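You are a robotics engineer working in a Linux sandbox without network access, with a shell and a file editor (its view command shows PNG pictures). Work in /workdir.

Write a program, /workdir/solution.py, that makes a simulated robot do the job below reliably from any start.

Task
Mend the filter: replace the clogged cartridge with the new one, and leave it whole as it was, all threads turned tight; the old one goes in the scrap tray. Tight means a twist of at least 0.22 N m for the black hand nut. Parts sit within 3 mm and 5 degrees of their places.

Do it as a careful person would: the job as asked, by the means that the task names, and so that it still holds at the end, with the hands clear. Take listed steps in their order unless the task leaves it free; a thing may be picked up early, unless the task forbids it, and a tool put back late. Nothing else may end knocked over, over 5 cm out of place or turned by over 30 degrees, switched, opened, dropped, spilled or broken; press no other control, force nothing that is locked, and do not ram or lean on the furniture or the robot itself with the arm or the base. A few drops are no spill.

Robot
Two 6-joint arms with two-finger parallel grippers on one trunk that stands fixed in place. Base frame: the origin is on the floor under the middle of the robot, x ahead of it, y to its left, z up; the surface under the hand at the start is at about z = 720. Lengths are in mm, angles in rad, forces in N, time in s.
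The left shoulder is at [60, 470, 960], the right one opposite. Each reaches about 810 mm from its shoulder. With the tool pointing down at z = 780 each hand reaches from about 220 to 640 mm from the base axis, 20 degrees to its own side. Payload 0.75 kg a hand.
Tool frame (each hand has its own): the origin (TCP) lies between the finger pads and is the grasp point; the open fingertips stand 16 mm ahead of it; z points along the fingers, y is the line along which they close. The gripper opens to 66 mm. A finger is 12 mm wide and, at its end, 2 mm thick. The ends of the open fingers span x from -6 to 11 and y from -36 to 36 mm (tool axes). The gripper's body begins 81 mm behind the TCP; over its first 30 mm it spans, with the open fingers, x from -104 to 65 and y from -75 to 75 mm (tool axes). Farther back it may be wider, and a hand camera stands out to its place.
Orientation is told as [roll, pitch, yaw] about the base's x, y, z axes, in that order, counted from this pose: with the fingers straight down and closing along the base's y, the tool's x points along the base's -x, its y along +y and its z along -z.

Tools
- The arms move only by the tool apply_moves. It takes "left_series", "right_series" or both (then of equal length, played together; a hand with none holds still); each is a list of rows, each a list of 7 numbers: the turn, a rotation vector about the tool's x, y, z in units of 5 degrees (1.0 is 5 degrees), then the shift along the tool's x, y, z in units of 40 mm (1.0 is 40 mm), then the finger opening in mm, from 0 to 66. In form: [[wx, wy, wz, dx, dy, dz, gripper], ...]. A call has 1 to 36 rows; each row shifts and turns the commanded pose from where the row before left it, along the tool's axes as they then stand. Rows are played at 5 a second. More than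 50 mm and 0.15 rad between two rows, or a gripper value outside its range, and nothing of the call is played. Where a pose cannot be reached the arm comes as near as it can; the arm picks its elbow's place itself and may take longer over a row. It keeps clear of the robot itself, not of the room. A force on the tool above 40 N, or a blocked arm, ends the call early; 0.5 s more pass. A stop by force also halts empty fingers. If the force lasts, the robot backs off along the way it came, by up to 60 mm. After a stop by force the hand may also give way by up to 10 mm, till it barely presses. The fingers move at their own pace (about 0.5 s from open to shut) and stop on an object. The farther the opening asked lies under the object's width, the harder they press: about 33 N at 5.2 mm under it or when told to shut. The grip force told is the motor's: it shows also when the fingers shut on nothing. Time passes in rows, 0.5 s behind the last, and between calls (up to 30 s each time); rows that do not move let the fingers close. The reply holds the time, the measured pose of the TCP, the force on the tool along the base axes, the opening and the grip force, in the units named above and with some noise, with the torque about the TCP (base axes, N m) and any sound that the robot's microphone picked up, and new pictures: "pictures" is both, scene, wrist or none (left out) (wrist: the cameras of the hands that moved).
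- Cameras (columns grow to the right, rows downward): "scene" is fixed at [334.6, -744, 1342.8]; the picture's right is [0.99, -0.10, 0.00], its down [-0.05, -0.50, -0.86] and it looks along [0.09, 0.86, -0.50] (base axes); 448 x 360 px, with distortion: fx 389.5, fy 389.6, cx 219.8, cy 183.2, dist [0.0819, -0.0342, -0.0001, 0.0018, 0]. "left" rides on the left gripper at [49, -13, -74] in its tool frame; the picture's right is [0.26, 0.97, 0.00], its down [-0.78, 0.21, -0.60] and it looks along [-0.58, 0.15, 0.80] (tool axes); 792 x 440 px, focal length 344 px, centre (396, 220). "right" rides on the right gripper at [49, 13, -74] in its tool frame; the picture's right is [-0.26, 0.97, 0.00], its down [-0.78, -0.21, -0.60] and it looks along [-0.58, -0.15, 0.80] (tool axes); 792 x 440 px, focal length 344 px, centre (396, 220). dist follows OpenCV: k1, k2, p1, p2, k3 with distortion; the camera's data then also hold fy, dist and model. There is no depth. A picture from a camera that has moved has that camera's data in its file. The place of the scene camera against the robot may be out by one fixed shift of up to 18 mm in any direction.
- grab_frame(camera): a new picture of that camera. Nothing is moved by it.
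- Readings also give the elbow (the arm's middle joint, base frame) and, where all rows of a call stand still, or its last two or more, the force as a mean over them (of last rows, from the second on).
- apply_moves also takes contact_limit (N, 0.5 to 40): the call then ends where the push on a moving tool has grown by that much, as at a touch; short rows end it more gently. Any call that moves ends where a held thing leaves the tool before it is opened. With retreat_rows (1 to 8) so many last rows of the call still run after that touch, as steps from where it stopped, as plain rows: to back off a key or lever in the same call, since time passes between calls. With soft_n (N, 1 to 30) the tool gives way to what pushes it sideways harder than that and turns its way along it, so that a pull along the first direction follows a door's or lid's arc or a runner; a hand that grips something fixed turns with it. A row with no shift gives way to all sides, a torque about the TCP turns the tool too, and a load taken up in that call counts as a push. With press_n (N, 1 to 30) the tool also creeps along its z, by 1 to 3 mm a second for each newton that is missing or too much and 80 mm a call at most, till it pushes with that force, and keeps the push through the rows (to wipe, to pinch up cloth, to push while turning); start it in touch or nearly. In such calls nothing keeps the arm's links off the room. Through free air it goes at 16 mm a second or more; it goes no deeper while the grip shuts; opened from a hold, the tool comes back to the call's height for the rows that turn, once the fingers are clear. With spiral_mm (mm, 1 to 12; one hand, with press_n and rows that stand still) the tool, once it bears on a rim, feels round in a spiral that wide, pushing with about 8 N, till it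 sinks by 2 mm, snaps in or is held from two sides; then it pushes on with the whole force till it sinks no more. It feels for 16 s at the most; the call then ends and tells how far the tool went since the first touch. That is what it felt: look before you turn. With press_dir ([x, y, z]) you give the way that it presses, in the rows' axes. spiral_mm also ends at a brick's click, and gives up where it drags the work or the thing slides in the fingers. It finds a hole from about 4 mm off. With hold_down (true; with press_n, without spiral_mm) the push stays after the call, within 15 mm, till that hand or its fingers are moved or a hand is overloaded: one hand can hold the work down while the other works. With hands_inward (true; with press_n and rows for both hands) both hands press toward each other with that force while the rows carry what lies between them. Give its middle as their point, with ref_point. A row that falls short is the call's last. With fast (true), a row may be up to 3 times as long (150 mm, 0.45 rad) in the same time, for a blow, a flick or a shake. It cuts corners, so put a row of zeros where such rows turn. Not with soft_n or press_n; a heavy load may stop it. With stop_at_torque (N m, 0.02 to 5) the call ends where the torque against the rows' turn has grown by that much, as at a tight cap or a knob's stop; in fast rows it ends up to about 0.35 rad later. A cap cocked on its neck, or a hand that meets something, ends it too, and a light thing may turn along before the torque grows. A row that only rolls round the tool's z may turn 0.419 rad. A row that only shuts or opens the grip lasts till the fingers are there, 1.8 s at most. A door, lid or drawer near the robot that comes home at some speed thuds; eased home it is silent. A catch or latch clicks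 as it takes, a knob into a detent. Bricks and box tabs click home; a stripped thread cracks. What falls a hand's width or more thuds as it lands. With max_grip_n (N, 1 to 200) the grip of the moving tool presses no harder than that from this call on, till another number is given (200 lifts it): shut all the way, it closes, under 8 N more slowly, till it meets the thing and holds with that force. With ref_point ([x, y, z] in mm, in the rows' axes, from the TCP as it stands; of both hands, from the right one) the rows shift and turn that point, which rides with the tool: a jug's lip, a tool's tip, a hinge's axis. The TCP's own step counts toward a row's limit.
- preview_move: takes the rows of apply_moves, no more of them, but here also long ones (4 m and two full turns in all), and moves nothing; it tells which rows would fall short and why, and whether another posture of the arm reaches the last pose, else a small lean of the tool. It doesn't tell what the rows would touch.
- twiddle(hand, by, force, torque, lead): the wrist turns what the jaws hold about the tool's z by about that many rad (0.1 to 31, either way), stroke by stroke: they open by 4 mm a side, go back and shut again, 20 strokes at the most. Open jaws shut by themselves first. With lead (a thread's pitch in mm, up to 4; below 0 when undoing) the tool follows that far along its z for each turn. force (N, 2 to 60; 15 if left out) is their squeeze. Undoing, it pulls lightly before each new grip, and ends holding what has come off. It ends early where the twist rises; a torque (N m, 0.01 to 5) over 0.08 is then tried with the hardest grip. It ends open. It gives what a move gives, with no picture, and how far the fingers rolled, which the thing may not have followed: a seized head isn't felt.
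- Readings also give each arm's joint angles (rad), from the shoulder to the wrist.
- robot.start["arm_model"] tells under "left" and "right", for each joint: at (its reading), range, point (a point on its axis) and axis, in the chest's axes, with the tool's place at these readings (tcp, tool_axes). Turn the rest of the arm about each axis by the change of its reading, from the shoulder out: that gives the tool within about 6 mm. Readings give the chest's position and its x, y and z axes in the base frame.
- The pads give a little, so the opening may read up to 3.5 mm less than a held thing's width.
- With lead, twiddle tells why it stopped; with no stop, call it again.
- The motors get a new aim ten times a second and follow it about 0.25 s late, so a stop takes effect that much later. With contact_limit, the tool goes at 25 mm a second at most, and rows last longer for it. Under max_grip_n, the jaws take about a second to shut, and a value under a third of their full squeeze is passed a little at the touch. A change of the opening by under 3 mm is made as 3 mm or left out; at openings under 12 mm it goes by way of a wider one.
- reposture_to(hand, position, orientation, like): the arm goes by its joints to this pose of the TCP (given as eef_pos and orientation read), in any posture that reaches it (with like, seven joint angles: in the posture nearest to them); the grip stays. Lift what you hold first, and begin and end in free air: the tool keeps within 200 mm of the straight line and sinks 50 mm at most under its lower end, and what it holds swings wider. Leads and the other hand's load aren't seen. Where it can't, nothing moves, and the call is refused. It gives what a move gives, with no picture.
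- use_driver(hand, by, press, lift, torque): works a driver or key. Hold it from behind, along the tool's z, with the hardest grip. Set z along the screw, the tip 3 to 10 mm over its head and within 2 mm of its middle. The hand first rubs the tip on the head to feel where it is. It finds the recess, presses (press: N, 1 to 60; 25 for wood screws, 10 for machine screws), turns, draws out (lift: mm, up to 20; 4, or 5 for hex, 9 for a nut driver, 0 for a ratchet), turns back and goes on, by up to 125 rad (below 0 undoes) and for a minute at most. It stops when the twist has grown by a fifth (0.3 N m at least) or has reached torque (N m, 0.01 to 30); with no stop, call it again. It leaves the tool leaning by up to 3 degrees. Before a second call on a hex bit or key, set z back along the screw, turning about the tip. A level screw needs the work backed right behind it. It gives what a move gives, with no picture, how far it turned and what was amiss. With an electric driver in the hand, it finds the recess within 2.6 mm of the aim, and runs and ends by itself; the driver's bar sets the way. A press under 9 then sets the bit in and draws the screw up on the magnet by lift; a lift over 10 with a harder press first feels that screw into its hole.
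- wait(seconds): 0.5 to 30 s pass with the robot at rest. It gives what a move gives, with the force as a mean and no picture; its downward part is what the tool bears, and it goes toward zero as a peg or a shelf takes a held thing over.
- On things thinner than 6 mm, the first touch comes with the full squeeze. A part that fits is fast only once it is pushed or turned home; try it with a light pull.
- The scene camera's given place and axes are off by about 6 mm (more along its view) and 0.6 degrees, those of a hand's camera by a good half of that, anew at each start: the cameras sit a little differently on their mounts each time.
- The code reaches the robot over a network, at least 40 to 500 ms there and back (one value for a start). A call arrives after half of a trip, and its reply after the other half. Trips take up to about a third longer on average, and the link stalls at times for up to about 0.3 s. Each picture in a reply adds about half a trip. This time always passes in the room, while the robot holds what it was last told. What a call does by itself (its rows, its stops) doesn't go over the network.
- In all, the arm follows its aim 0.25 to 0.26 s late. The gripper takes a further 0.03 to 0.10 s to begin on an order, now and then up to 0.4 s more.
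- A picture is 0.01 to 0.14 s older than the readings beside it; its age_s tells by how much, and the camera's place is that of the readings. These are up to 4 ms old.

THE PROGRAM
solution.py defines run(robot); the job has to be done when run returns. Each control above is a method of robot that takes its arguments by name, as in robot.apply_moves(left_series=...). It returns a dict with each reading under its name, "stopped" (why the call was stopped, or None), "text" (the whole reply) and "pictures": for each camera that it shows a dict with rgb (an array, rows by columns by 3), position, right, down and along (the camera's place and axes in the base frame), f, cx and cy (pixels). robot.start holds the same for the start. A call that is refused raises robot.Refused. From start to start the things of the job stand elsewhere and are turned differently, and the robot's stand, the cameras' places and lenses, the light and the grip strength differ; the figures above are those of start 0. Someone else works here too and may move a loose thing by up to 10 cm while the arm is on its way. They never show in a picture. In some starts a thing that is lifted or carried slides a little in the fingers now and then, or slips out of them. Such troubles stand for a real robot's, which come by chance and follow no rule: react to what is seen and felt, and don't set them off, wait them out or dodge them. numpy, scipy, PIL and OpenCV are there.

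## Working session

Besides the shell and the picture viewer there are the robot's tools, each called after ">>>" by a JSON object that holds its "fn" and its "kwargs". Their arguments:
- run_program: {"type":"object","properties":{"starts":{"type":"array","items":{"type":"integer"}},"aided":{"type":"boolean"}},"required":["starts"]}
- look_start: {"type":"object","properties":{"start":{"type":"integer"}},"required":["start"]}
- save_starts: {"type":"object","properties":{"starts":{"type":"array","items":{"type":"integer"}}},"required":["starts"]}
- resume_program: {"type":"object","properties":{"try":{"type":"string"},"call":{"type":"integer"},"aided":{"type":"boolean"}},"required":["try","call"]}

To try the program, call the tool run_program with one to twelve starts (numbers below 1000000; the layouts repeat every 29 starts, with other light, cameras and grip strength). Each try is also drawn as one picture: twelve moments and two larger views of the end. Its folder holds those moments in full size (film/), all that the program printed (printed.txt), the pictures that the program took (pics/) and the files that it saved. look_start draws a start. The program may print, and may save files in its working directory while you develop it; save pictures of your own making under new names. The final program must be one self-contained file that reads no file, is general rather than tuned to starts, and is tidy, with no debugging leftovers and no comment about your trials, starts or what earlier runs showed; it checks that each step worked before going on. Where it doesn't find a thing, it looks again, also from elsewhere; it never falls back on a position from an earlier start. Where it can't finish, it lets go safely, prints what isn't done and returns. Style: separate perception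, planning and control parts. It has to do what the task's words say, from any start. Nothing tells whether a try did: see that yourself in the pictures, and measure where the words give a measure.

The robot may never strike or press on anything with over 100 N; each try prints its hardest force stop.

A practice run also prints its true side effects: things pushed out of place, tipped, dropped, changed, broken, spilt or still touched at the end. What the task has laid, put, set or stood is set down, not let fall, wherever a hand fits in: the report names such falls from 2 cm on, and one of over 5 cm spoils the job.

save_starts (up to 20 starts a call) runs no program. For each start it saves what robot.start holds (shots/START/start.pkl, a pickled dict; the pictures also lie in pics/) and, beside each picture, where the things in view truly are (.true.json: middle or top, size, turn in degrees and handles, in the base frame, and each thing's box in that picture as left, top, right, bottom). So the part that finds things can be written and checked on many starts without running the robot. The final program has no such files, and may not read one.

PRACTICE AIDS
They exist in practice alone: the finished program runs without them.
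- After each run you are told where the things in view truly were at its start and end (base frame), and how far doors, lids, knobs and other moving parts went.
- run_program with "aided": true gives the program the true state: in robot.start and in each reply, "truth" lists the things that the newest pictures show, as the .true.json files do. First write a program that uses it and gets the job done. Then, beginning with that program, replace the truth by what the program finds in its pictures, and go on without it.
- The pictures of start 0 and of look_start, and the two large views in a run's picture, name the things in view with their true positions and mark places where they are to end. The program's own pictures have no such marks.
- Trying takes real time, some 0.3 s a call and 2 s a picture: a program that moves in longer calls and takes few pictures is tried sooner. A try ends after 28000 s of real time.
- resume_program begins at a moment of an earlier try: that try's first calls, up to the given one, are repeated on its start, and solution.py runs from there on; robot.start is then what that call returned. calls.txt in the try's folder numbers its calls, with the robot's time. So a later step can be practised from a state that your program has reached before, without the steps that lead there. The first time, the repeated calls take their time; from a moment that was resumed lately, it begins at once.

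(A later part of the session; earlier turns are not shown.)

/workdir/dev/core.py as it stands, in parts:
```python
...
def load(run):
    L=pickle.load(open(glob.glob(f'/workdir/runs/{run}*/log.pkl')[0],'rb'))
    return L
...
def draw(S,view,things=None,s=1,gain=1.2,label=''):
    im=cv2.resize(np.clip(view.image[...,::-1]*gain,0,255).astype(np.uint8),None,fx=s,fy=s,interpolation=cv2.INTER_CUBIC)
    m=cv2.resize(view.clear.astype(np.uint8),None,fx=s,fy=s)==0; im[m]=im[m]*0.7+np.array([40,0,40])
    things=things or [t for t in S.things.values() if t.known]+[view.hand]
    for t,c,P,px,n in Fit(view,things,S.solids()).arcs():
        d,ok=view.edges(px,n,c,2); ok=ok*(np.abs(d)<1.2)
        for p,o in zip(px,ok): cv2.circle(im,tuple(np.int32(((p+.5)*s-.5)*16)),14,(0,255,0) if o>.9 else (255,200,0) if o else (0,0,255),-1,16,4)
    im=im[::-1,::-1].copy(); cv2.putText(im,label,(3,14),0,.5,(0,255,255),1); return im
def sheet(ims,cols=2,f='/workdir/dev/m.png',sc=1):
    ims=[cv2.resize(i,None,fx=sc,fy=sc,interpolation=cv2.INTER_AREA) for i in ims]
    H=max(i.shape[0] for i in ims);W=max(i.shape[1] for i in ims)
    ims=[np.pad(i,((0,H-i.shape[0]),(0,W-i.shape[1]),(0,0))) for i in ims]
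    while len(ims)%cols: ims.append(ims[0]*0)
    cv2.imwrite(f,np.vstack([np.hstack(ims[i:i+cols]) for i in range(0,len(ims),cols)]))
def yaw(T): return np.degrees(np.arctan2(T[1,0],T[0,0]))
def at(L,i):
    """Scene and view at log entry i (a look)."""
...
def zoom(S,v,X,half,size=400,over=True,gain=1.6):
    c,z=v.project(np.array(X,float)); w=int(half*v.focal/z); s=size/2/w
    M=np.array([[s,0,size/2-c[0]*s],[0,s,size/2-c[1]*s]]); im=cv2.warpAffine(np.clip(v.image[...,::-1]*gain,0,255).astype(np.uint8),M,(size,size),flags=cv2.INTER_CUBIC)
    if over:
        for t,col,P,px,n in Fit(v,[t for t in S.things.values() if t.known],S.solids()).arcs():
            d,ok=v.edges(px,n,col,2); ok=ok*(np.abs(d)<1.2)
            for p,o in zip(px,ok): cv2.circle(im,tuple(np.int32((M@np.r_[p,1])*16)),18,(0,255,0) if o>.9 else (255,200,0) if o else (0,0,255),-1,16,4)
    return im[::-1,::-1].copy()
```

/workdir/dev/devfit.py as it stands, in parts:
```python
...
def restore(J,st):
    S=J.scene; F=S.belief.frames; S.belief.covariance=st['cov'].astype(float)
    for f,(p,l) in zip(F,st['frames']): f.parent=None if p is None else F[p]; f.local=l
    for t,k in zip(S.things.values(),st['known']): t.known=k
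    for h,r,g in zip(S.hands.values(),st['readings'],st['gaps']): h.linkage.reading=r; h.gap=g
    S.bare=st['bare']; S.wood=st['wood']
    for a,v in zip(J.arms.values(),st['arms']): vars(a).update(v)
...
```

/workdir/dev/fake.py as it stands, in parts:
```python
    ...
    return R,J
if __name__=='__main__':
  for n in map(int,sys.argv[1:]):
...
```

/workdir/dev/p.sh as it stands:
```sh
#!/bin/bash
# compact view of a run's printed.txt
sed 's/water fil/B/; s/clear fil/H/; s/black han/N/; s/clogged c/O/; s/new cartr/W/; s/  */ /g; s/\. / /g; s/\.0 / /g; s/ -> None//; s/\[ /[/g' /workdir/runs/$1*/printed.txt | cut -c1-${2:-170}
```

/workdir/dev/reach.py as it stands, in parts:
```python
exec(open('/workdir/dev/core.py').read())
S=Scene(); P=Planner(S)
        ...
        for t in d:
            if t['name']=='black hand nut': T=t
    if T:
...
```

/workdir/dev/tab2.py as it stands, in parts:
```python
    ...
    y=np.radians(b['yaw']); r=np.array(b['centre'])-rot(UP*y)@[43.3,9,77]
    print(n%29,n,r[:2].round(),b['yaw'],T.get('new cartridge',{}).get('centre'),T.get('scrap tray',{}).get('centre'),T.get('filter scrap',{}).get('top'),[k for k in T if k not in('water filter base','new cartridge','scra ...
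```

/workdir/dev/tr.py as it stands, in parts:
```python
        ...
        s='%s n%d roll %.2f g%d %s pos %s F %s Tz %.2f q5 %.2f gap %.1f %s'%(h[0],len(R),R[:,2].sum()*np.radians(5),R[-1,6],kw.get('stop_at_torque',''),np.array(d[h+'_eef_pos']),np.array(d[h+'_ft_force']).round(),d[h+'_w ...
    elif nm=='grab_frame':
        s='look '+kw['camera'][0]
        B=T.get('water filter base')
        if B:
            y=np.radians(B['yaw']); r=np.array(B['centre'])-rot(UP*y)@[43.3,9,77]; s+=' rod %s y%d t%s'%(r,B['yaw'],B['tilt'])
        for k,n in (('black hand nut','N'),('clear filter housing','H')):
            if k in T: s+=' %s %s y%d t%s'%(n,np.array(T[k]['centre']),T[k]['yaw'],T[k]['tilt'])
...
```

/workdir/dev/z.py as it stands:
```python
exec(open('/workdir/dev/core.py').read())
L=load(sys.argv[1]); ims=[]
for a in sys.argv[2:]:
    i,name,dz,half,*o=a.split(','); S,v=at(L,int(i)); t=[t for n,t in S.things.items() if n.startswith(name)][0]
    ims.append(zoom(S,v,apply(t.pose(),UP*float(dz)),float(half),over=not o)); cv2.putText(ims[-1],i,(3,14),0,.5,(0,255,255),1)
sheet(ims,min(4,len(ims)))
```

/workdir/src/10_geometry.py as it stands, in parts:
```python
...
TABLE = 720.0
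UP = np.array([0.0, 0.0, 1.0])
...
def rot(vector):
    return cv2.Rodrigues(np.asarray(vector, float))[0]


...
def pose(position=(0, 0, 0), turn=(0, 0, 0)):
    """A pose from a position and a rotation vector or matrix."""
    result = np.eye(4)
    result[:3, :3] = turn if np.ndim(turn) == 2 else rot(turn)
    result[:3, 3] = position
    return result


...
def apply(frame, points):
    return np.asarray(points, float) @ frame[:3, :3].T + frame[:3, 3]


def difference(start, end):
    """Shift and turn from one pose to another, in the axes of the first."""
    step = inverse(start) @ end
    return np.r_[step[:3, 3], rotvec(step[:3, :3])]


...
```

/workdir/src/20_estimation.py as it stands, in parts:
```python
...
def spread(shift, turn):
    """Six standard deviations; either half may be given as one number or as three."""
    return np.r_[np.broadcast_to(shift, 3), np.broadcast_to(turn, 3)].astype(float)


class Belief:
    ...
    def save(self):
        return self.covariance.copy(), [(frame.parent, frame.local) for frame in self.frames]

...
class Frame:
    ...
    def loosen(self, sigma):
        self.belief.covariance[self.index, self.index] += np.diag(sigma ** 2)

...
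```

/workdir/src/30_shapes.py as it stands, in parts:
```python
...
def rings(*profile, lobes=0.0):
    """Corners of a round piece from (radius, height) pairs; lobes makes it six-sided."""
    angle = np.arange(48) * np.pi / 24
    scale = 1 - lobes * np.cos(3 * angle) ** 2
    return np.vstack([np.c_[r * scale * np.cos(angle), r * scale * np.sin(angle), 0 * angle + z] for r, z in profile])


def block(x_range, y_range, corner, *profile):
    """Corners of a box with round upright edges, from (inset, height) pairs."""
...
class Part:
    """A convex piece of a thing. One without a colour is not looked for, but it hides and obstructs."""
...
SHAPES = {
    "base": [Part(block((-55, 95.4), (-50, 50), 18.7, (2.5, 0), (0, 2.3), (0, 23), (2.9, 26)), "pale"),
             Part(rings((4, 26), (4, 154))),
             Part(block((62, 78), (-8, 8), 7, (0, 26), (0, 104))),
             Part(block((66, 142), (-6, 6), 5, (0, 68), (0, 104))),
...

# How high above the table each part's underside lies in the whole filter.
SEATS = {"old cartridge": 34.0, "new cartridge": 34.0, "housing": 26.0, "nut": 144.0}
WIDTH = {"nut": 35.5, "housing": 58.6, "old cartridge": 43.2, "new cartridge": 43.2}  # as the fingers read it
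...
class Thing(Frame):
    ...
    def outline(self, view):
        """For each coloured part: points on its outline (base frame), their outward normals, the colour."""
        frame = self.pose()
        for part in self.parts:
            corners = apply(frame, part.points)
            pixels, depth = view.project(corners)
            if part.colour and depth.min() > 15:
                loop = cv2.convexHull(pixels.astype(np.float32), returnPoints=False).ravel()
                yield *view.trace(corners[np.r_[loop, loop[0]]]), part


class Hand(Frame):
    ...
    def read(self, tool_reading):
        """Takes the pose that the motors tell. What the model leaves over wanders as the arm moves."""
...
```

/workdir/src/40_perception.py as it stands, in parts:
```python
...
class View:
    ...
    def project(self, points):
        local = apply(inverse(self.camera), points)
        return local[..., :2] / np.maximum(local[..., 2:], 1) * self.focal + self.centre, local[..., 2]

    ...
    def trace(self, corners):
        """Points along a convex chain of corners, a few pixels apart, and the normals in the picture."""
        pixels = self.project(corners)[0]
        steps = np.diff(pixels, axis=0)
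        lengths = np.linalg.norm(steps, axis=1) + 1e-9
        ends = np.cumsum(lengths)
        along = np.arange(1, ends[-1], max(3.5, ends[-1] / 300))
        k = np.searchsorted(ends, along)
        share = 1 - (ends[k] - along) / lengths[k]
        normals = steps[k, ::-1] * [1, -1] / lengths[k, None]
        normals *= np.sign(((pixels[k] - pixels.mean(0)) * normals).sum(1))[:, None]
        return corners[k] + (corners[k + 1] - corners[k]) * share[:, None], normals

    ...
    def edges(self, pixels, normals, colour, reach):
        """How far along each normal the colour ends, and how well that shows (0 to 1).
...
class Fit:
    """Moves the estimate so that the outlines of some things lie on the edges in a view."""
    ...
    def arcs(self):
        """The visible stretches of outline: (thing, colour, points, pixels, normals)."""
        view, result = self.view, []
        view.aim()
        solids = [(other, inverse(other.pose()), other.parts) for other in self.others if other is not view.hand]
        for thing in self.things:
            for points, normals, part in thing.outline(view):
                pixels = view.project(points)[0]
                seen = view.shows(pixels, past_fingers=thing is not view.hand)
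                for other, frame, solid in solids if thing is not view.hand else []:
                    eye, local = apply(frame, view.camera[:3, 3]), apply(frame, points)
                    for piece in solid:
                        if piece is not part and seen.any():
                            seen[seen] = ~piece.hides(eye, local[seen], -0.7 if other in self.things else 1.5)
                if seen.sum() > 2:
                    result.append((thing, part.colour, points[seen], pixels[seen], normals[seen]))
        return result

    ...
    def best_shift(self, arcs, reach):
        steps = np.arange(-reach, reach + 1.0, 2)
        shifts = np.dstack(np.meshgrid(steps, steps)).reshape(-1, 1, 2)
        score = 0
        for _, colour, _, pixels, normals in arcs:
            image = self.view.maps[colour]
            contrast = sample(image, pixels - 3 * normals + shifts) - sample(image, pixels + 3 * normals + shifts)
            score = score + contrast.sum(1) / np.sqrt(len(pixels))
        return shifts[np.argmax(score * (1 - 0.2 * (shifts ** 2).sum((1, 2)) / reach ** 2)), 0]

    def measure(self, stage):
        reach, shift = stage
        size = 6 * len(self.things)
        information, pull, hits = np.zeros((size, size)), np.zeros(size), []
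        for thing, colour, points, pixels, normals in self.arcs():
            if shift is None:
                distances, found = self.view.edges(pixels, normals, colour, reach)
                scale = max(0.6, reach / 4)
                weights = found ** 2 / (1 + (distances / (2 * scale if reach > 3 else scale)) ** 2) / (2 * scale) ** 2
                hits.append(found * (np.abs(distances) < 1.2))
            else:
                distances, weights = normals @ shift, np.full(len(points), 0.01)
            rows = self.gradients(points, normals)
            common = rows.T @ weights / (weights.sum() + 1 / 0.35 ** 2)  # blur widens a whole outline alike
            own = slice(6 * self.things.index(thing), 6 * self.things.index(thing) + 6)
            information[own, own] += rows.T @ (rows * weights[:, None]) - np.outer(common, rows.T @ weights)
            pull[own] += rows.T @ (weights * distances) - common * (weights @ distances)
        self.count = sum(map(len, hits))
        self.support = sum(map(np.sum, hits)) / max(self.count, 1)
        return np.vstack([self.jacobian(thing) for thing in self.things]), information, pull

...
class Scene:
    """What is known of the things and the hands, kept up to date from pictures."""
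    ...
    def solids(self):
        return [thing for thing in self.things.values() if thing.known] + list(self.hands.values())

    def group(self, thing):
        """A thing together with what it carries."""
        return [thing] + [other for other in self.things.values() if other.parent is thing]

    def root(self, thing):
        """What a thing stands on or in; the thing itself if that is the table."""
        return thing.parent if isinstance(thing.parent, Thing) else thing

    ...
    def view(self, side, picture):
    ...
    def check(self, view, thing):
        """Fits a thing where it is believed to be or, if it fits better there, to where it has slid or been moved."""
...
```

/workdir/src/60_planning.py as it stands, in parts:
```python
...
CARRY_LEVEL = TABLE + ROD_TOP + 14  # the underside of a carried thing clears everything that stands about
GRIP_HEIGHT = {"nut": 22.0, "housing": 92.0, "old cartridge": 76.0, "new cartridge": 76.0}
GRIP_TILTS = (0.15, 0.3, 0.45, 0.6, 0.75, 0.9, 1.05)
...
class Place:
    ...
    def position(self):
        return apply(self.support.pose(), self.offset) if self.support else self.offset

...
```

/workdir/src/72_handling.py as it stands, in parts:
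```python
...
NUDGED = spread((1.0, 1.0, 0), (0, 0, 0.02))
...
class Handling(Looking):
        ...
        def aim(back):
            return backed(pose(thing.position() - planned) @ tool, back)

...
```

```bash
cd /workdir; cat > dev/trk.py <<'E'
# perturbation test of the tracking of one thing over logged looks:  trk.py THING STEP RUN...
exec(open('/workdir/dev/core.py').read())
from multiprocessing import Pool
NAME={'base':'water filter base','tray':'scrap tray','nut':'black hand nut','housing':'clear filter housing','new cartridge':'new cartridge'}
name=[n for n in NAME if n.startswith(sys.argv[1])][0]; step=int(sys.argv[2])
TESTS=[(0,0),(5,0.05),(20,0.15),(0,1.0),(80,0.4)]
def tru(d):
    for t in d.get('truth',[]):
        if t['name']==NAME[name]:
            y=np.radians(t['yaw']); c=np.array(t['centre'])
            return (c-rot(UP*y)@[43.3,9,77] if name=='base' else c)[:2],y
def job(run):
    L=load(run); items=[]; rng=np.random.default_rng(1)
    S=Scene(); k=S.belief.frames.index(S.things[name]); kk=list(S.things).index(name)
    for i,(nm,kw,d) in enumerate(L):
        st=[n['state'] for n in d.get('notes',[]) if 'state' in n]
        if nm=='grab_frame' and st and tru(d) and st[-1]['known'][kk] and st[-1]['frames'][k][0] is None and i>25:
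            items.append((i,st[-1]['frames'][k][1],*tru(d)))
    if not items: return run,[]
    off=np.median([e[:2,3]-p for i,e,p,y in items],0); out=[]
    for i,e,p,y in items[::step]:
        ref=e
        if np.linalg.norm(e[:2,3]-p-off)>4.5 or name=='base' and abs((np.radians(yaw(e))-y+np.pi)%(2*np.pi)-np.pi)>0.07: ref=pose(np.r_[p+off,TABLE],UP*y)
        S,v=at(L,i); T=S.things[name]; sv=S.belief.save(); res=''
        for sh,tn in TESTS:
            S.belief.restore(sv); a=rng.uniform(0,7); T.local=pose([sh*np.cos(a),sh*np.sin(a),0])@ref@pose(turn=UP*tn*rng.choice([-1,1])); T.loosen(NUDGED); v.aim()
            r=S.check(v,T); d=difference(ref,T.pose()); ok=np.linalg.norm(d[:3])<3.5 and (name not in('base','tray') or abs((d[5]+np.pi/2)%np.pi-np.pi/2 if name=='tray' else d[5])<0.06)
            res+='-' if r is None else 'u' if not r else 'R' if ok else 'W'
        out.append((i,res))
    return run,out
if __name__=='__main__':
    t=time.time()
    with Pool(2) as P:
        for run,out in P.imap(job,sys.argv[3:]):
            print(run,len(out),*['%s:%s'%(TESTS[j],' '.join('%s%d'%(c,sum(r[j]==c for i,r in out)) for c in 'RWu-')) for j in range(len(TESTS))],sep=' | ')
            print('   still bad:',*['%d%s'%(i,r[0]) for i,r in out if r[0] in 'Wu'][:25],'  W:',*['%d:%s'%(i,r) for i,r in out if 'W' in r[1:]][:14])
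    print('t %.0f'%(time.time()-t))
E
export OMP_NUM_THREADS=1 OPENBLAS_NUM_THREADS=1; python3 dev/trk.py base 2 019_start54 019_start44 019_start55
```

```text
019_start54 | 77 | (0, 0):R52 W12 u1 -12 | (5, 0.05):R37 W19 u10 -11 | (20, 0.15):R30 W16 u19 -12 | (0, 1.0):R1 W37 u29 -10 | (80, 0.4):R7 W12 u48 -10
   still bad: 139W 290W 297W 304W 311W 386W 393W 407W 418W 421W 428W 435W 644u   W: 26:RRRWR 31:RRRWu 38:RWuuu 46:RRuWu 51:RRRWu 57:RRRWu 67:RRuWu 77:RRuWu 87:RRRWu 105:RRRWu 131:RRRWu 139:WWWWW 152:RRRWu 158:RWuuu
019_start44 | 64 | (0, 0):R50 W1 u0 -13 | (5, 0.05):R48 W2 u1 -13 | (20, 0.15):R38 W7 u7 -12 | (0, 1.0):R2 W41 u8 -13 | (80, 0.4):R9 W7 u32 -16
   still bad: 78W   W: 26:RRRWR 31:RRuWu 39:RRRW- 48:RRRWR 61:RRRWu 78:WWWWu 95:RRuWR 113:RRRWR 129:RRRWu 141:RRRWR 176:RRuWu 196:RRRWu 212:RRRWu 216:RRRWu
019_start55 | 44 | (0, 0):R36 W0 u1 -7 | (5, 0.05):R31 W4 u2 -7 | (20, 0.15):R25 W4 u9 -6 | (0, 1.0):R0 W23 u13 -8 | (80, 0.4):R13 W4 u23 -4
   still bad: 367u   W: 29:RRRWR 46:RRuWu 56:RRWWW 66:RRuWu 76:RRRWW 88:RRRWu 103:RRRWu 121:RRRWR 132:RRRWu 138:RRRWR 210:RWuuu 213:RWuuu 222:RWWWW 233:RWuuu
t 201
```

```bash
cd /workdir; cat > dev/trv.py <<'E'
# view perturbed checks: trv.py RUN look,shift,turn ...
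exec(open('/workdir/dev/core.py').read())
L=load(sys.argv[1]); ims=[]
for a in sys.argv[2:]:
    i=int(a); S,v=at(L,i); T=S.things['base']
    f=Fit(v,S.group(T),S.solids()); r=f.run(least_support=0); 
    im=zoom(S,v,apply(T.pose(),[20,0,40]),130,size=390); cv2.putText(im,'%d n%d s%.2f'%(i,f.count,f.support),(3,14),0,.5,(0,255,255),1); ims.append(im)
sheet(ims,4)
E
python3 dev/trv.py 019_start54 38 139 158 46 279 289 386 282
```

```text
(no output)
```

View /workdir/dev/m.png

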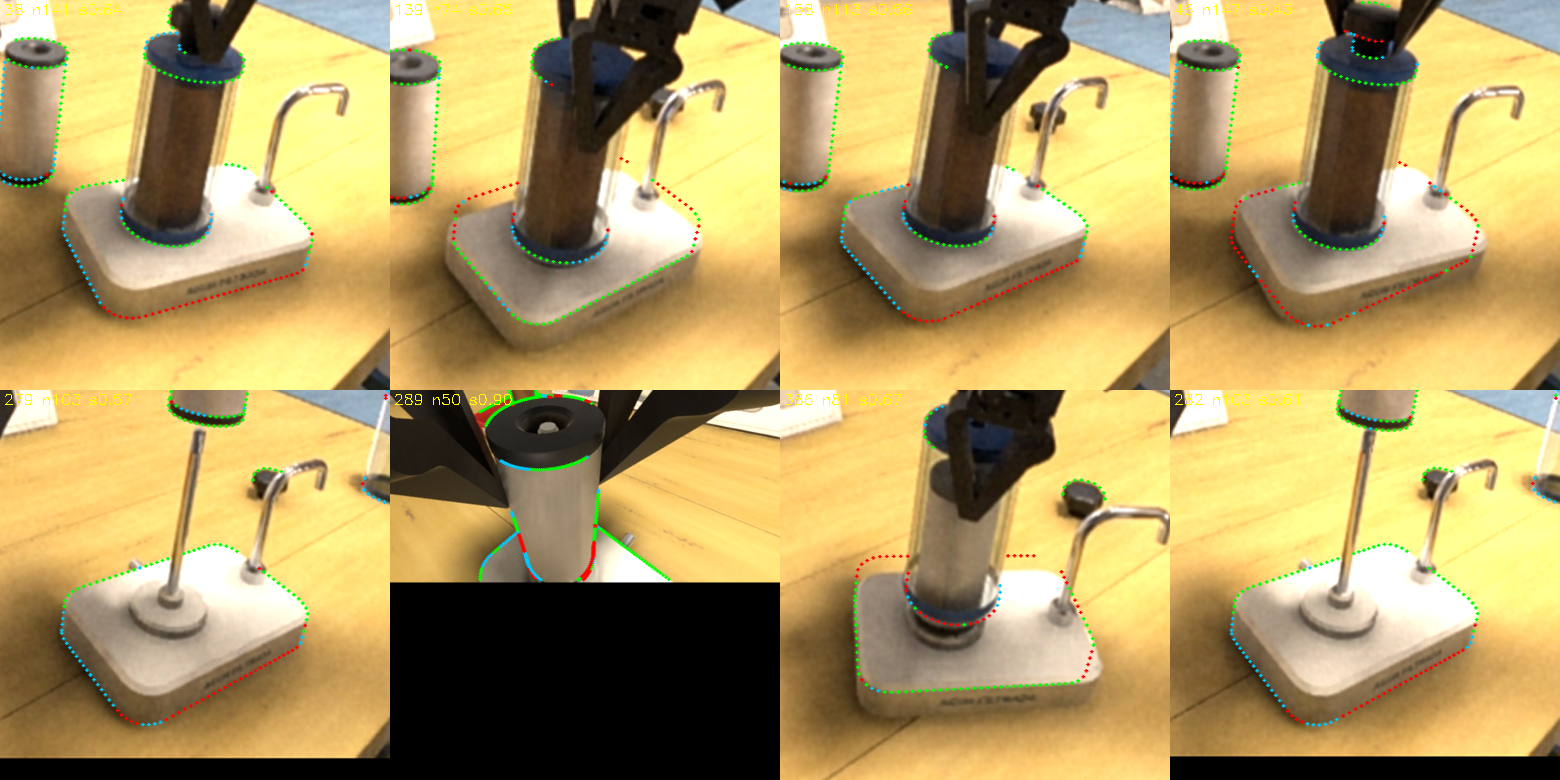

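```bash
cd /workdir; python3 - <<'E'
p='src/30_shapes.py'; s=open(p).read()
s=s.replace('''(0, 23), (2.9, 26)), "pale"),
''','''(0, 23), (2.9, 26)), "pale"),
             Part(block((-55, 95.4), (-50, 50), 18.7, (0.4, 24.2), (2.9, 26)), "pale"),  # the sides may be in shade
''')
open(p,'w').write(s)
E
export OMP_NUM_THREADS=1 OPENBLAS_NUM_THREADS=1; python3 dev/trk.py base 2 019_start54 019_start44 019_start55; python3 dev/trv.py 019_start44 39 78 95 231 268 335 378 425
```

```text
019_start54 | 77 | (0, 0):R67 W0 u0 -10 | (5, 0.05):R63 W3 u1 -10 | (20, 0.15):R52 W1 u14 -10 | (0, 1.0):R19 W31 u18 -9 | (80, 0.4):R29 W8 u30 -10
   still bad:   W: 26:RRRWR 31:RRRWu 38:RWRRR 51:RRRWu 67:RRuWu 87:RRRWu 126:RRRRW 131:RRRWu 152:RRRWu 185:RRRWu 207:RRRWu 229:RRWWu 236:RRRWu 297:RRRWR
019_start44 | 64 | (0, 0):R50 W1 u0 -13 | (5, 0.05):R47 W4 u0 -13 | (20, 0.15):R35 W7 u10 -12 | (0, 1.0):R3 W39 u10 -12 | (80, 0.4):R10 W12 u26 -16
   still bad: 78W   W: 31:RRRWW 39:RRRW- 48:RRRWR 61:RRRWR 78:WWWWW 95:RRuWR 113:RRWWW 129:RRRWu 141:RRRWR 176:RRuW- 196:RRRWu 216:RRRWu 223:RRWW- 234:RRRWu
019_start55 | 44 | (0, 0):R36 W0 u1 -7 | (5, 0.05):R35 W1 u1 -7 | (20, 0.15):R29 W3 u5 -7 | (0, 1.0):R8 W19 u10 -7 | (80, 0.4):R18 W7 u15 -4
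   still bad: 367u   W: 46:RRuWW 56:RRWWW 66:RRWWW 76:RRRWu 88:RRRWu 103:RRRWu 121:RRRWR 132:RRRWu 138:RRRWR 143:RRRWW 210:RWRRR 241:RRRWR 296:RRRWu 300:RRRWW
t 241
```

View /workdir/dev/m.png

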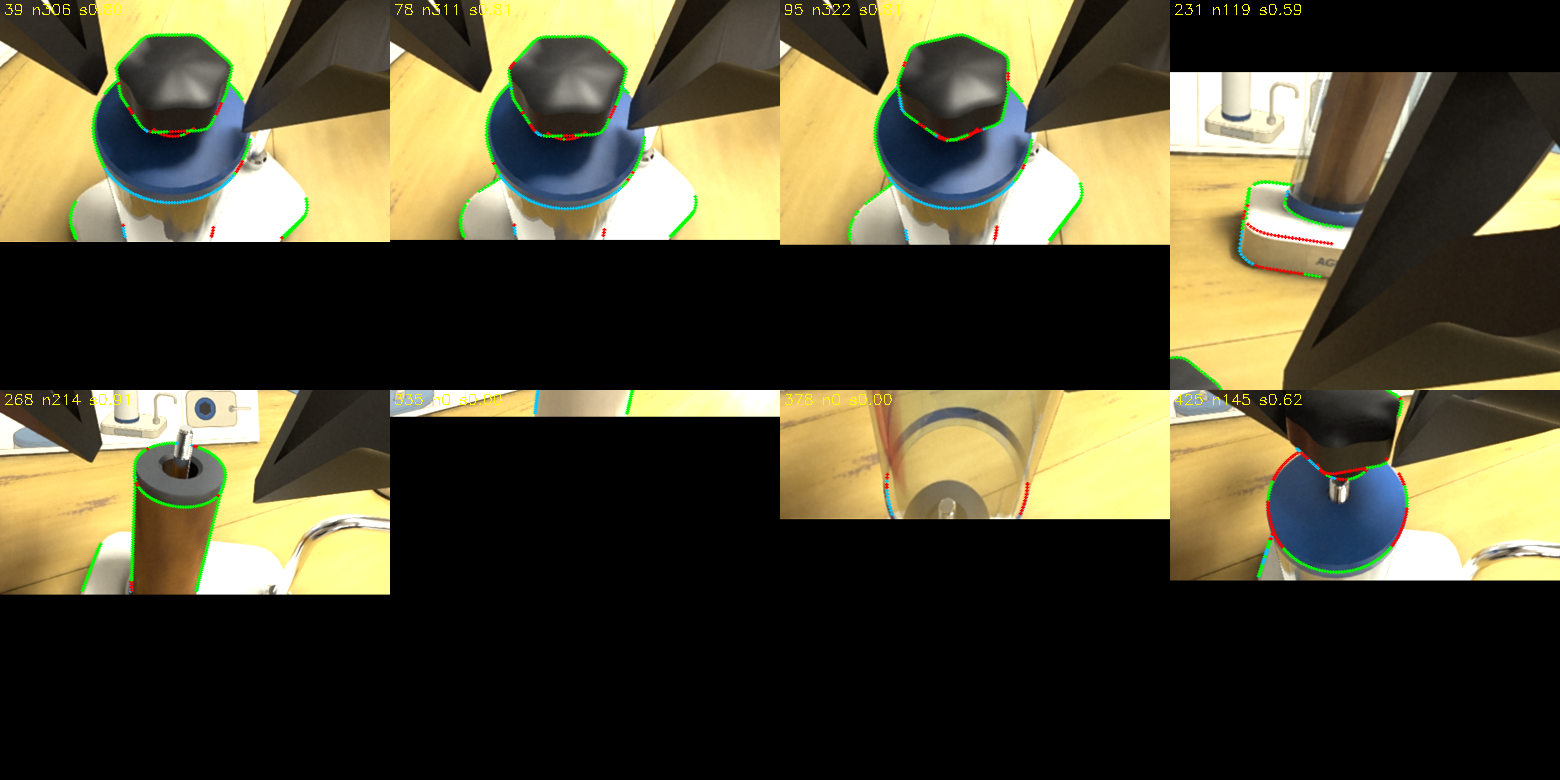

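```bash
cd /workdir; sed -i 's/(0.4, 24.2), (2.9, 26)/(0.2, 23.6), (2.9, 26)/' src/30_shapes.py; python3 - <<'E'
p='dev/trk.py'; s=open(p).read()
s=s.replace("'R' if ok else 'W'","'R' if ok else 'W' if np.linalg.norm(d[:3])>3.5 else 'Y'").replace("'RWu-'","'RWYu-'").replace("TESTS=[(0,0),(5,0.05),(20,0.15),(0,1.0),(80,0.4)]","TESTS=[(0,0),(5,0.05),(20,0.15),(0,0.4),(80,0.4)]")
open(p,'w').write(s)
E
export OMP_NUM_THREADS=1 OPENBLAS_NUM_THREADS=1; python3 dev/trk.py base 2 019_start54 019_start44 019_start55; for t in new hous nut tray; do echo $t; python3 dev/trk.py $t 3 019_start54 019_start44 019_start55 | grep -v "still bad:   W: $"; done
```

```text
019_start54 | 77 | (0, 0):R67 W0 Y0 u0 -10 | (5, 0.05):R64 W2 Y0 u1 -10 | (20, 0.15):R59 W0 Y2 u6 -10 | (0, 0.4):R41 W9 Y9 u9 -9 | (80, 0.4):R33 W8 Y4 u22 -10
   still bad:   W: 126:RRRRW 195:RRRWW 217:RRRWW 241:RRRWW 297:RRRWR 320:RRRWW 323:RRRWW 330:RRRWW 337:RRRWR 349:RRRWW 467:RWuuu 487:RWuuu
019_start44 | 64 | (0, 0):R50 W1 Y0 u0 -13 | (5, 0.05):R46 W6 Y0 u0 -12 | (20, 0.15):R35 W1 Y5 u11 -12 | (0, 0.4):R21 W2 Y19 u8 -14 | (80, 0.4):R11 W1 Y9 u26 -17
   still bad: 78W   W: 78:WWWWW 223:RWRu- 284:RWRWu 319:RWRRu 348:-W--- 394:RWuRR
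019_start55 | 44 | (0, 0):R36 W0 Y0 u1 -7 | (5, 0.05):R36 W0 Y0 u1 -7 | (20, 0.15):R33 W0 Y2 u2 -7 | (0, 0.4):R24 W0 Y5 u9 -6 | (80, 0.4):R18 W3 Y8 u11 -4
   still bad: 367u   W: 143:RRRRW 222:RRRRW 249:RRRuW
t 255
new
019_start54 | 20 | (0, 0):R14 W0 Y0 u0 -6 | (5, 0.05):R11 W3 Y0 u0 -6 | (20, 0.15):R12 W2 Y0 u0 -6 | (0, 0.4):R14 W0 Y0 u0 -6 | (80, 0.4):R11 W0 Y0 u4 -5
   still bad:   W: 46:RWRRR 101:RWRRR 161:RWRRR 195:RRWRu 260:RRWRu
019_start44 | 19 | (0, 0):R9 W0 Y0 u0 -10 | (5, 0.05):R6 W3 Y0 u0 -10 | (20, 0.15):R9 W0 Y0 u0 -10 | (0, 0.4):R9 W0 Y0 u0 -10 | (80, 0.4):R8 W0 Y0 u4 -7
   still bad:   W: 95:RWRRR 165:RWRRR 196:RWRRR
019_start55 | 15 | (0, 0):R10 W0 Y0 u0 -5 | (5, 0.05):R9 W0 Y0 u0 -6 | (20, 0.15):R8 W0 Y0 u2 -5 | (0, 0.4):R10 W0 Y0 u0 -5 | (80, 0.4):R3 W0 Y0 u5 -7
   still bad:   W:
t 19
hous
019_start54 | 16 | (0, 0):R6 W0 Y0 u0 -10 | (5, 0.05):R2 W3 Y0 u1 -10 | (20, 0.15):R3 W0 Y0 u2 -11 | (0, 0.4):R6 W0 Y0 u0 -10 | (80, 0.4):R0 W0 Y0 u3 -13
   still bad:   W: 279:RWuRu 320:RWRR- 337:RWRR-
019_start44 | 11 | (0, 0):R5 W0 Y0 u0 -6 | (5, 0.05):R4 W1 Y0 u0 -6 | (20, 0.15):R5 W0 Y0 u0 -6 | (0, 0.4):R5 W0 Y0 u0 -6 | (80, 0.4):R3 W0 Y0 u2 -6
   still bad:   W: 337:RWRRu
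019_start55 | 11 | (0, 0):R6 W0 Y0 u0 -5 | (5, 0.05):R5 W0 Y0 u1 -5 | (20, 0.15):R5 W0 Y0 u1 -5 | (0, 0.4):R6 W0 Y0 u0 -5 | (80, 0.4):R2 W0 Y0 u1 -8
   still bad:   W:
t 10
nut
019_start54 | 32 | (0, 0):R6 W0 Y0 u1 -25 | (5, 0.05):R1 W0 Y0 u6 -25 | (20, 0.15):R2 W0 Y0 u7 -23 | (0, 0.4):R4 W0 Y0 u3 -25 | (80, 0.4):R1 W0 Y0 u8 -23
   still bad: 119u   W:
019_start44 | 18 | (0, 0):R9 W0 Y0 u0 -9 | (5, 0.05):R7 W2 Y0 u0 -9 | (20, 0.15):R9 W0 Y0 u0 -9 | (0, 0.4):R8 W0 Y0 u1 -9 | (80, 0.4):R9 W0 Y0 u0 -9
   still bad:   W: 272:RWRRR 380:RWRRR
019_start55 | 18 | (0, 0):R7 W0 Y0 u1 -10 | (5, 0.05):R5 W0 Y0 u3 -10 | (20, 0.15):R2 W0 Y0 u6 -10 | (0, 0.4):R6 W0 Y0 u2 -10 | (80, 0.4):R1 W0 Y0 u5 -12
   still bad: 98u   W:
t 20
tray
019_start54 | 46 | (0, 0):R33 W0 Y0 u0 -13 | (5, 0.05):R28 W5 Y0 u0 -13 | (20, 0.15):R29 W0 Y3 u1 -13 | (0, 0.4):R19 W1 Y10 u2 -14 | (80, 0.4):R19 W0 Y2 u11 -14
   still bad:   W: 217:RWR-- 241:RWRuR 336:RWRYR 399:RWYYu 441:RWYYY 576:RR-W-
019_start44 | 40 | (0, 0):R30 W0 Y0 u0 -10 | (5, 0.05):R12 W10 Y0 u8 -10 | (20, 0.15):R19 W0 Y0 u11 -10 | (0, 0.4):R15 W0 Y1 u14 -10 | (80, 0.4):R9 W1 Y2 u15 -13
   still bad:   W: 36:RWRRR 214:RWRRR 223:RRRRW 247:RWRRY 277:RWRuu 340:RWRRR 383:RWRRR 431:RWRYR 443:RWuuu 546:RWuuu 602:RWuuu
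019_start55 | 27 | (0, 0):R16 W0 Y0 u0 -11 | (5, 0.05):R12 W4 Y0 u0 -11 | (20, 0.15):R13 W0 Y0 u1 -13 | (0, 0.4):R7 W2 Y0 u7 -11 | (80, 0.4):R6 W0 Y0 u8 -13
   still bad:   W: 121:RWRRR 134:RWRRR 251:RWuuu 310:RWRu- 329:RR-W- 367:RR-Wu
t 57
```

```bash
cd /workdir; for r in 54 55 44; do dev/p.sh 019_start$r 200 | grep -E "^#[0-9]+ [lr] " | grep -oE "^#[0-9]+ [lr]|nut( NO)? [0-9]+ [0-9.]+" | tr '\n' ' ' | sed 's/#/\n#/g' | grep nut | tr '\n' ' '; echo; done | cut -c1-1500; python3 dev/z.py 019_start54 119,nut,13,40 119,nut,13,40,0 ; cp dev/m.png dev/m1.png;  python3 dev/z.py 019_start55 98,nut,13,40 98,nut,13,40,0; python3 -c "
import cv2,numpy as np
cv2.imwrite('/workdir/dev/m.png',np.hstack([cv2.imread('/workdir/dev/m1.png'),cv2.imread('/workdir/dev/m.png')]))"
```

```text
#105 r nut 82 0.63  #108 r nut 82 0.69  #110 r nut 82 0.65  #119 r nut NO 96 0.34 nut NO 96 0.27  #126 r nut 25 1.00  #169 r nut 49 0.76  #171 r nut 55 0.60 nut NO 49 0.47  #179 r nut 52 0.55 nut NO 45 0.51  #183 l nut 34 0.77  #192 r nut 56 0.78  #195 r nut 56 0.75  #205 l nut 34 0.74  #214 r nut 57 0.74  #217 r nut 57 0.75  #219 r nut 57 0.72  #229 l nut 34 0.79  #236 r nut 57 0.67  #239 r nut 57 0.72  #241 r nut 57 0.71  #358 r nut 53 0.60 nut NO 45 0.50  #360 r nut 32 0.58 nut NO 23 0.52  #367 r nut 48 0.58 nut NO 41 0.49  #467 r nut 70 0.94  #470 r nut 101 0.71  #487 r nut 70 0.91  #490 r nut 100 0.68  #502 r nut 80 0.61 nut NO 105 0.41  #505 r nut 80 0.88  #510 r nut 81 0.86  #517 r nut 81 0.86  
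#81 l nut 24 0.67  #83 l nut 24 0.65  #85 r nut 84 0.85  #88 r nut 83 0.64  #90 r nut 83 0.63  #98 r nut 97 0.40 nut NO 97 0.40  #109 l nut 41 0.49 nut 41 0.66  #112 l nut 41 0.67  #114 l nut 41 0.69  #138 l nut 35 0.73  #141 l nut 35 0.77  #143 l nut 35 0.74  #162 l nut 40 0.73  #164 l nut 41 0.76  #210 l nut 39 0.77  #213 l nut 39 0.73  #222 l nut 39 0.73  #233 l nut 39 0.73  #253 l nut 43 0.67  #256 l nut 43 0.66  #265 l nut 41 0.68  #274 l nut 41 0.67  #282 r nut 72 0.94  #284 r nut 102 0.71  #290 r nut 85 0.62 nut NO 102 0.48  #293 r nut 84 0.69  #299 r nut 83 0.80  #305 r nut 82 0.76  
#212 r nut 32 0.63  #214 r nut 32 0.54 nut NO 32 0.59  #216 l nut 99 0.73  #221 l nut 99 0.71  #223 l nut 99 0.71  #231 l nut 104 0.68  #242 r nut 40 0.96  #245 r nut 40 0.97  #247 r nut 41 0.96  #272 r nut 41 0.93  #275 r nut 41 0.92  #277 r nut 41 0.93  #284 r nut 30 1.00  #337 r nut 39 0.92  #340 r nut 39 0.91  #349 r nut 40 0.91  #360 r nut 40 0.94  #368 l nut 33 0.79  #370 l nut 73 0.70  #376 l nut 35 0.86  #380 r nut 40 0.94  #383 r nut 40 0.95  #395 r nut 40 0.92  #406 r nut 40 0.94  #414 l nut 69 0.67  #416 l nut 109 0.68  #422 l nut 101 0.55 nut NO 101 0.64  #425 l nut 101 0.66  #430 l nut 102 0.72  #437 l nut 100 0.66  
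```

View /workdir/dev/m.png

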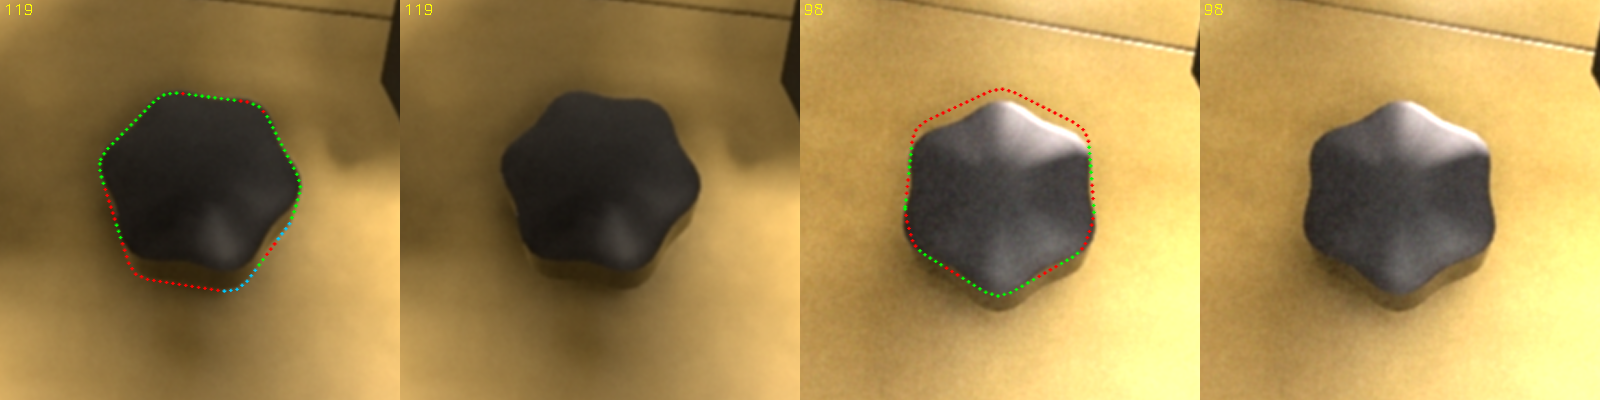

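```bash
cd /workdir; python3 - <<'E'
p='src/30_shapes.py'; s=open(p).read()
s=s.replace('''             Part(block((-55, 95.4), (-50, 50), 18.7, (0.2, 23.6), (2.9, 26)), "pale"),  # the sides may be in shade
''','')
s=s.replace('''
# How high above the table each part's''','''
# Glossy sides can mirror the table and vanish against it; the rims of these top faces show then.
TOP_FACES = {
    "base": Part(block((-55, 95.4), (-50, 50), 18.7, (0.3, 24.2)), "pale"),
    "housing": Part(rings((29.6, 116.6)), "blue"),
    "nut": Part(rings((18.6, 24.5), lobes=0.19), "dark"),
}

# How high above the table each part's''')
s=s.replace('''        """For each coloured part: points on its outline (base frame), their outward normals, the colour."""
        frame = self.pose()
        for part in self.parts:
            corners = apply(frame, part.points)
            pixels, depth = view.project(corners)
            if part.colour and depth.min() > 15:
                loop = cv2.convexHull(pixels.astype(np.float32), returnPoints=False).ravel()
                yield *view.trace(corners[np.r_[loop, loop[0]]]), part
''','''        """For each coloured part: points on its outline (base frame), their outward normals, and the part."""
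        frame, face = self.pose(), TOP_FACES.get(self.name)
        for part in self.parts + ([face] if face else []):
            corners = apply(frame, part.points)
            pixels, depth = view.project(corners)
            if part.colour and depth.min() > 15:
                if part is not face:
                    corners = corners[cv2.convexHull(pixels.astype(np.float32), returnPoints=False).ravel()]
                yield *view.trace(np.vstack([corners, corners[0]])), part
''')
open(p,'w').write(s)
p='src/40_perception.py'; s=open(p).read()
s=s.replace('Points along a convex chain of corners','Points along a chain of corners')
open(p,'w').write(s)
E
cat > dev/trv.py <<'E'
# refit and view: trv.py THING HALF RUN:look ...
exec(open('/workdir/dev/core.py').read())
ims=[]; C={}
for a in sys.argv[3:]:
    r,i=a.split(':'); i=int(i); L=C.setdefault(r,None) or load(r if '_' in r else '019_start'+r); C[r]=L; S,v=at(L,i); T=[t for n,t in S.things.items() if n.startswith(sys.argv[1])][0]; R=S.root(T)
    R.loosen(spread((2,2,0),(0,0,.03))); p0=T.position().copy()
    f=Fit(v,S.group(R),S.solids()); r=f.run(least_support=0); 
    im=zoom(S,v,apply(T.pose(),[0,0,T.height*.8 if T.name!='base' else 30]),float(sys.argv[2]),size=390); cv2.putText(im,'%d n%d s%.2f %s'%(i,f.count,f.support,T.position()-p0),(3,14),0,.5,(0,255,255),1); ims.append(im)
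sheet(ims,4)
E
python3 dev/trv.py nut 45 54:119 55:98 54:505 54:358 55:284 44:425 44:39 55:310 55:341 55:299 44:416 54:46
```

```text
(no output)
```

View /workdir/dev/m.png

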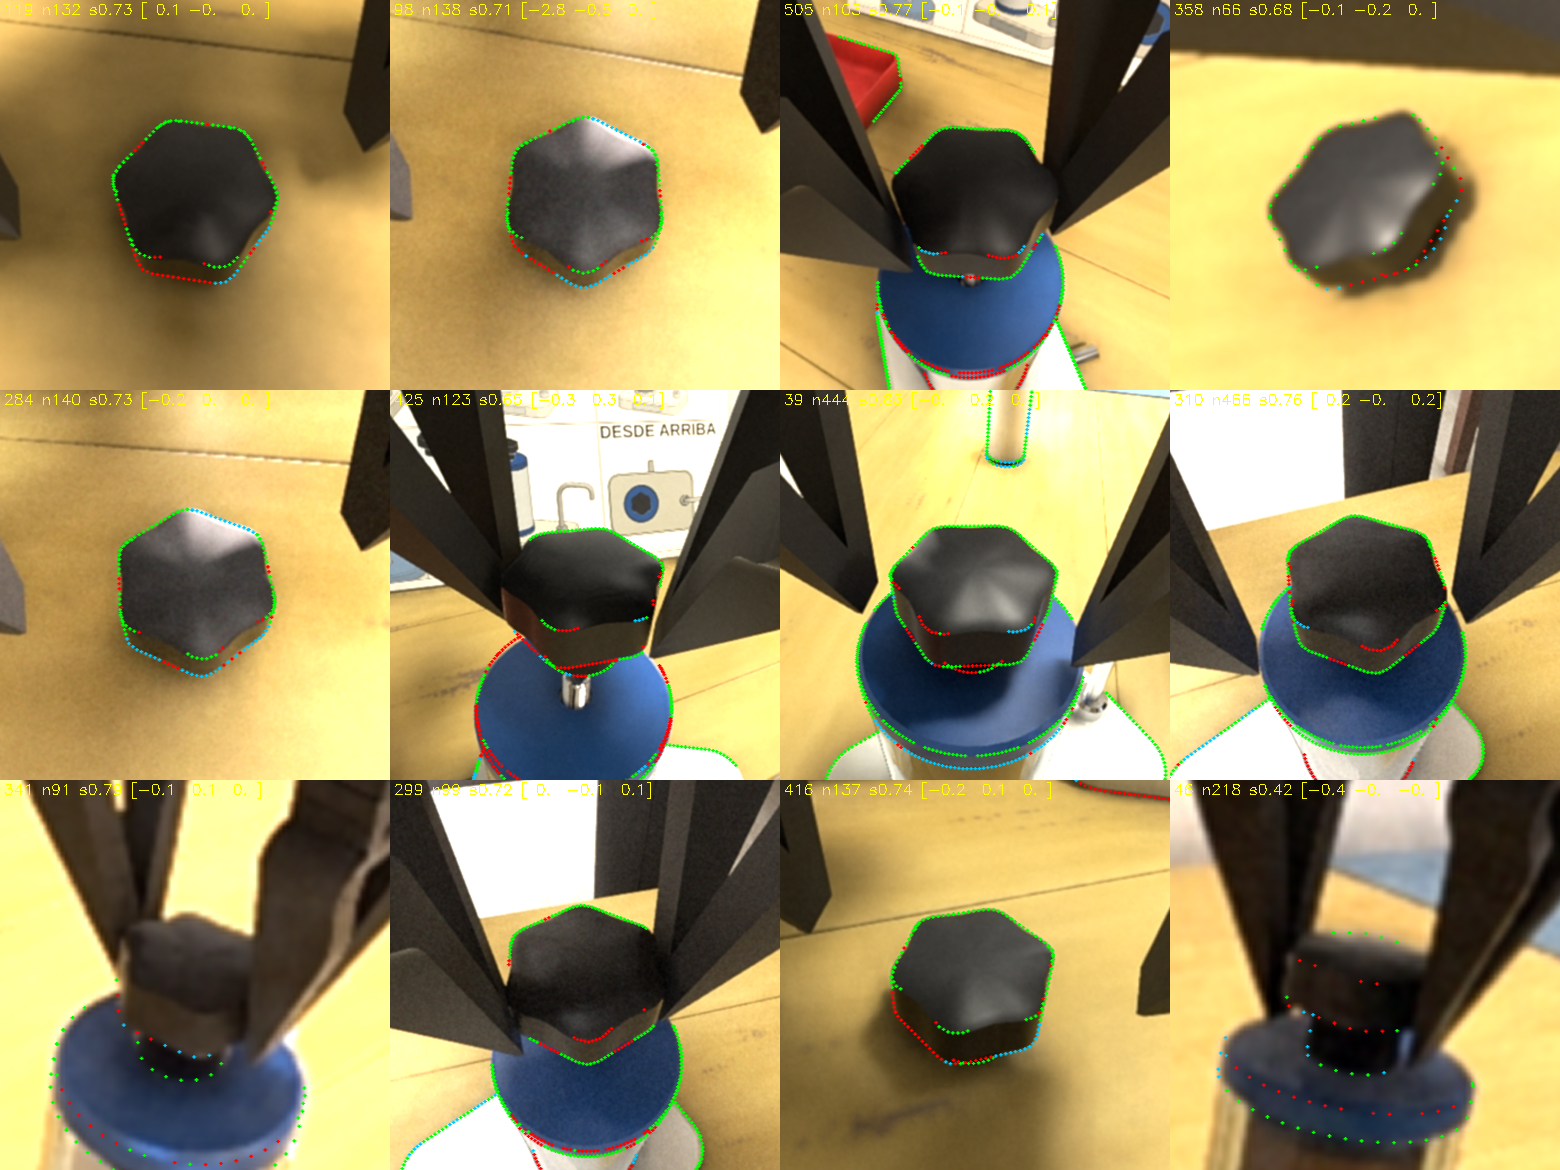

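```bash
cd /workdir; python3 - <<'E'
p='src/40_perception.py'; s=open(p).read()
s=s.replace('(thing, colour, points, pixels, normals)."""','(thing, part, points, pixels, normals)."""')
s=s.replace('result.append((thing, part.colour, points[seen]','result.append((thing, part, points[seen]')
s=s.replace('''        for _, colour, _, pixels, normals in arcs:
            image = self.view.maps[colour]''','''        for _, part, _, pixels, normals in arcs:
            image = self.view.maps[part.colour]''')
s=s.replace('for thing, colour, points, pixels, normals in self.arcs():','for thing, part, points, pixels, normals in self.arcs():')
s=s.replace('self.view.edges(pixels, normals, colour, reach)','self.view.edges(pixels, normals, part.colour, reach)')
s=s.replace('''                hits.append(found * (np.abs(distances) < 1.2))
''','''                hit = found * (np.abs(distances) < 1.2)
                hits.append(hit[hit > 0] if part in TOP_FACES.values() else hit)  # a rim need not show
''')
open(p,'w').write(s)
p='dev/core.py'; s=open(p).read()
s=s.replace('view.edges(px,n,c,2)','view.edges(px,n,c.colour,2)').replace('v.edges(px,n,col,2)','v.edges(px,n,col.colour,2)')
open(p,'w').write(s)
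E
grep -n "edges(" dev/core.py
export OMP_NUM_THREADS=1 OPENBLAS_NUM_THREADS=1; python3 dev/trk.py base 2 019_start54 019_start44 019_start55; for t in hous nut; do echo $t; python3 dev/trk.py $t 2 019_start54 019_start44 019_start55 | grep -v "still bad:   W: $"; done
```

```text
14:        d,ok=view.edges(px,n,c.colour,2); ok=ok*(np.abs(d)<1.2)
41:            d,ok=v.edges(px,n,col.colour,2); ok=ok*(np.abs(d)<1.2)
019_start54 | 77 | (0, 0):R66 W0 Y0 u1 -10 | (5, 0.05):R62 W3 Y0 u2 -10 | (20, 0.15):R60 W2 Y1 u4 -10 | (0, 0.4):R28 W0 Y26 u14 -9 | (80, 0.4):R24 W2 Y11 u31 -9
   still bad: 587u   W: 38:RWRRR 87:RRRRW 407:RRRRW 459:RRWRR 467:RWuuu 487:RWuuu 644:RRWYu
019_start44 | 64 | (0, 0):R50 W1 Y0 u0 -13 | (5, 0.05):R43 W3 Y0 u5 -13 | (20, 0.15):R34 W3 Y7 u8 -12 | (0, 0.4):R29 W4 Y16 u2 -13 | (80, 0.4):R10 W2 Y9 u27 -16
   still bad: 78W   W: 78:WWWWu 223:RWWW- 394:RWuWR 405:RRuRW 416:RRWWW
019_start55 | 44 | (0, 0):R37 W0 Y0 u0 -7 | (5, 0.05):R33 W2 Y1 u1 -7 | (20, 0.15):R31 W2 Y2 u4 -5 | (0, 0.4):R19 W2 Y14 u2 -7 | (80, 0.4):R17 W1 Y5 u17 -4
   still bad:   W: 88:RWRRu 116:RRRWu 210:RRWRR 222:RRWRR 233:RRRWW 367:RWYYY
t 242
hous
019_start54 | 24 | (0, 0):R13 W0 Y0 u0 -11 | (5, 0.05):R3 W10 Y0 u0 -11 | (20, 0.15):R6 W3 Y0 u3 -12 | (0, 0.4):R13 W0 Y0 u0 -11 | (80, 0.4):R2 W0 Y0 u7 -15
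   still bad:   W: 279:RWRRu 282:RWWRu 290:RW-R- 297:RWuR- 304:RWWR- 311:RWRRu 320:RWWR- 323:RWuRu 330:RWRRu 337:RWRR-
019_start44 | 16 | (0, 0):R4 W0 Y0 u0 -12 | (5, 0.05):R4 W0 Y0 u0 -12 | (20, 0.15):R4 W0 Y0 u0 -12 | (0, 0.4):R4 W0 Y0 u0 -12 | (80, 0.4):R4 W0 Y0 u0 -12
   still bad:   W:
019_start55 | 16 | (0, 0):R4 W0 Y0 u0 -12 | (5, 0.05):R3 W0 Y0 u1 -12 | (20, 0.15):R3 W0 Y0 u3 -10 | (0, 0.4):R4 W0 Y0 u0 -12 | (80, 0.4):R2 W0 Y0 u5 -9
   still bad:   W:
t 12
nut
019_start54 | 48 | (0, 0):R11 W0 Y0 u0 -37 | (5, 0.05):R9 W1 Y0 u1 -37 | (20, 0.15):R8 W1 Y0 u3 -36 | (0, 0.4):R9 W0 Y0 u2 -37 | (80, 0.4):R5 W0 Y0 u8 -35
   still bad:   W: 119:RWWRR
019_start44 | 26 | (0, 0):R15 W0 Y0 u0 -11 | (5, 0.05):R14 W1 Y0 u0 -11 | (20, 0.15):R15 W0 Y0 u0 -11 | (0, 0.4):R13 W0 Y0 u2 -11 | (80, 0.4):R12 W0 Y0 u0 -14
   still bad:   W: 337:RWRR-
019_start55 | 26 | (0, 0):R14 W0 Y0 u0 -12 | (5, 0.05):R13 W1 Y0 u0 -12 | (20, 0.15):R14 W0 Y0 u0 -12 | (0, 0.4):R13 W0 Y0 u1 -12 | (80, 0.4):R7 W0 Y0 u3 -16
   still bad:   W: 164:RWRR-
t 27
```

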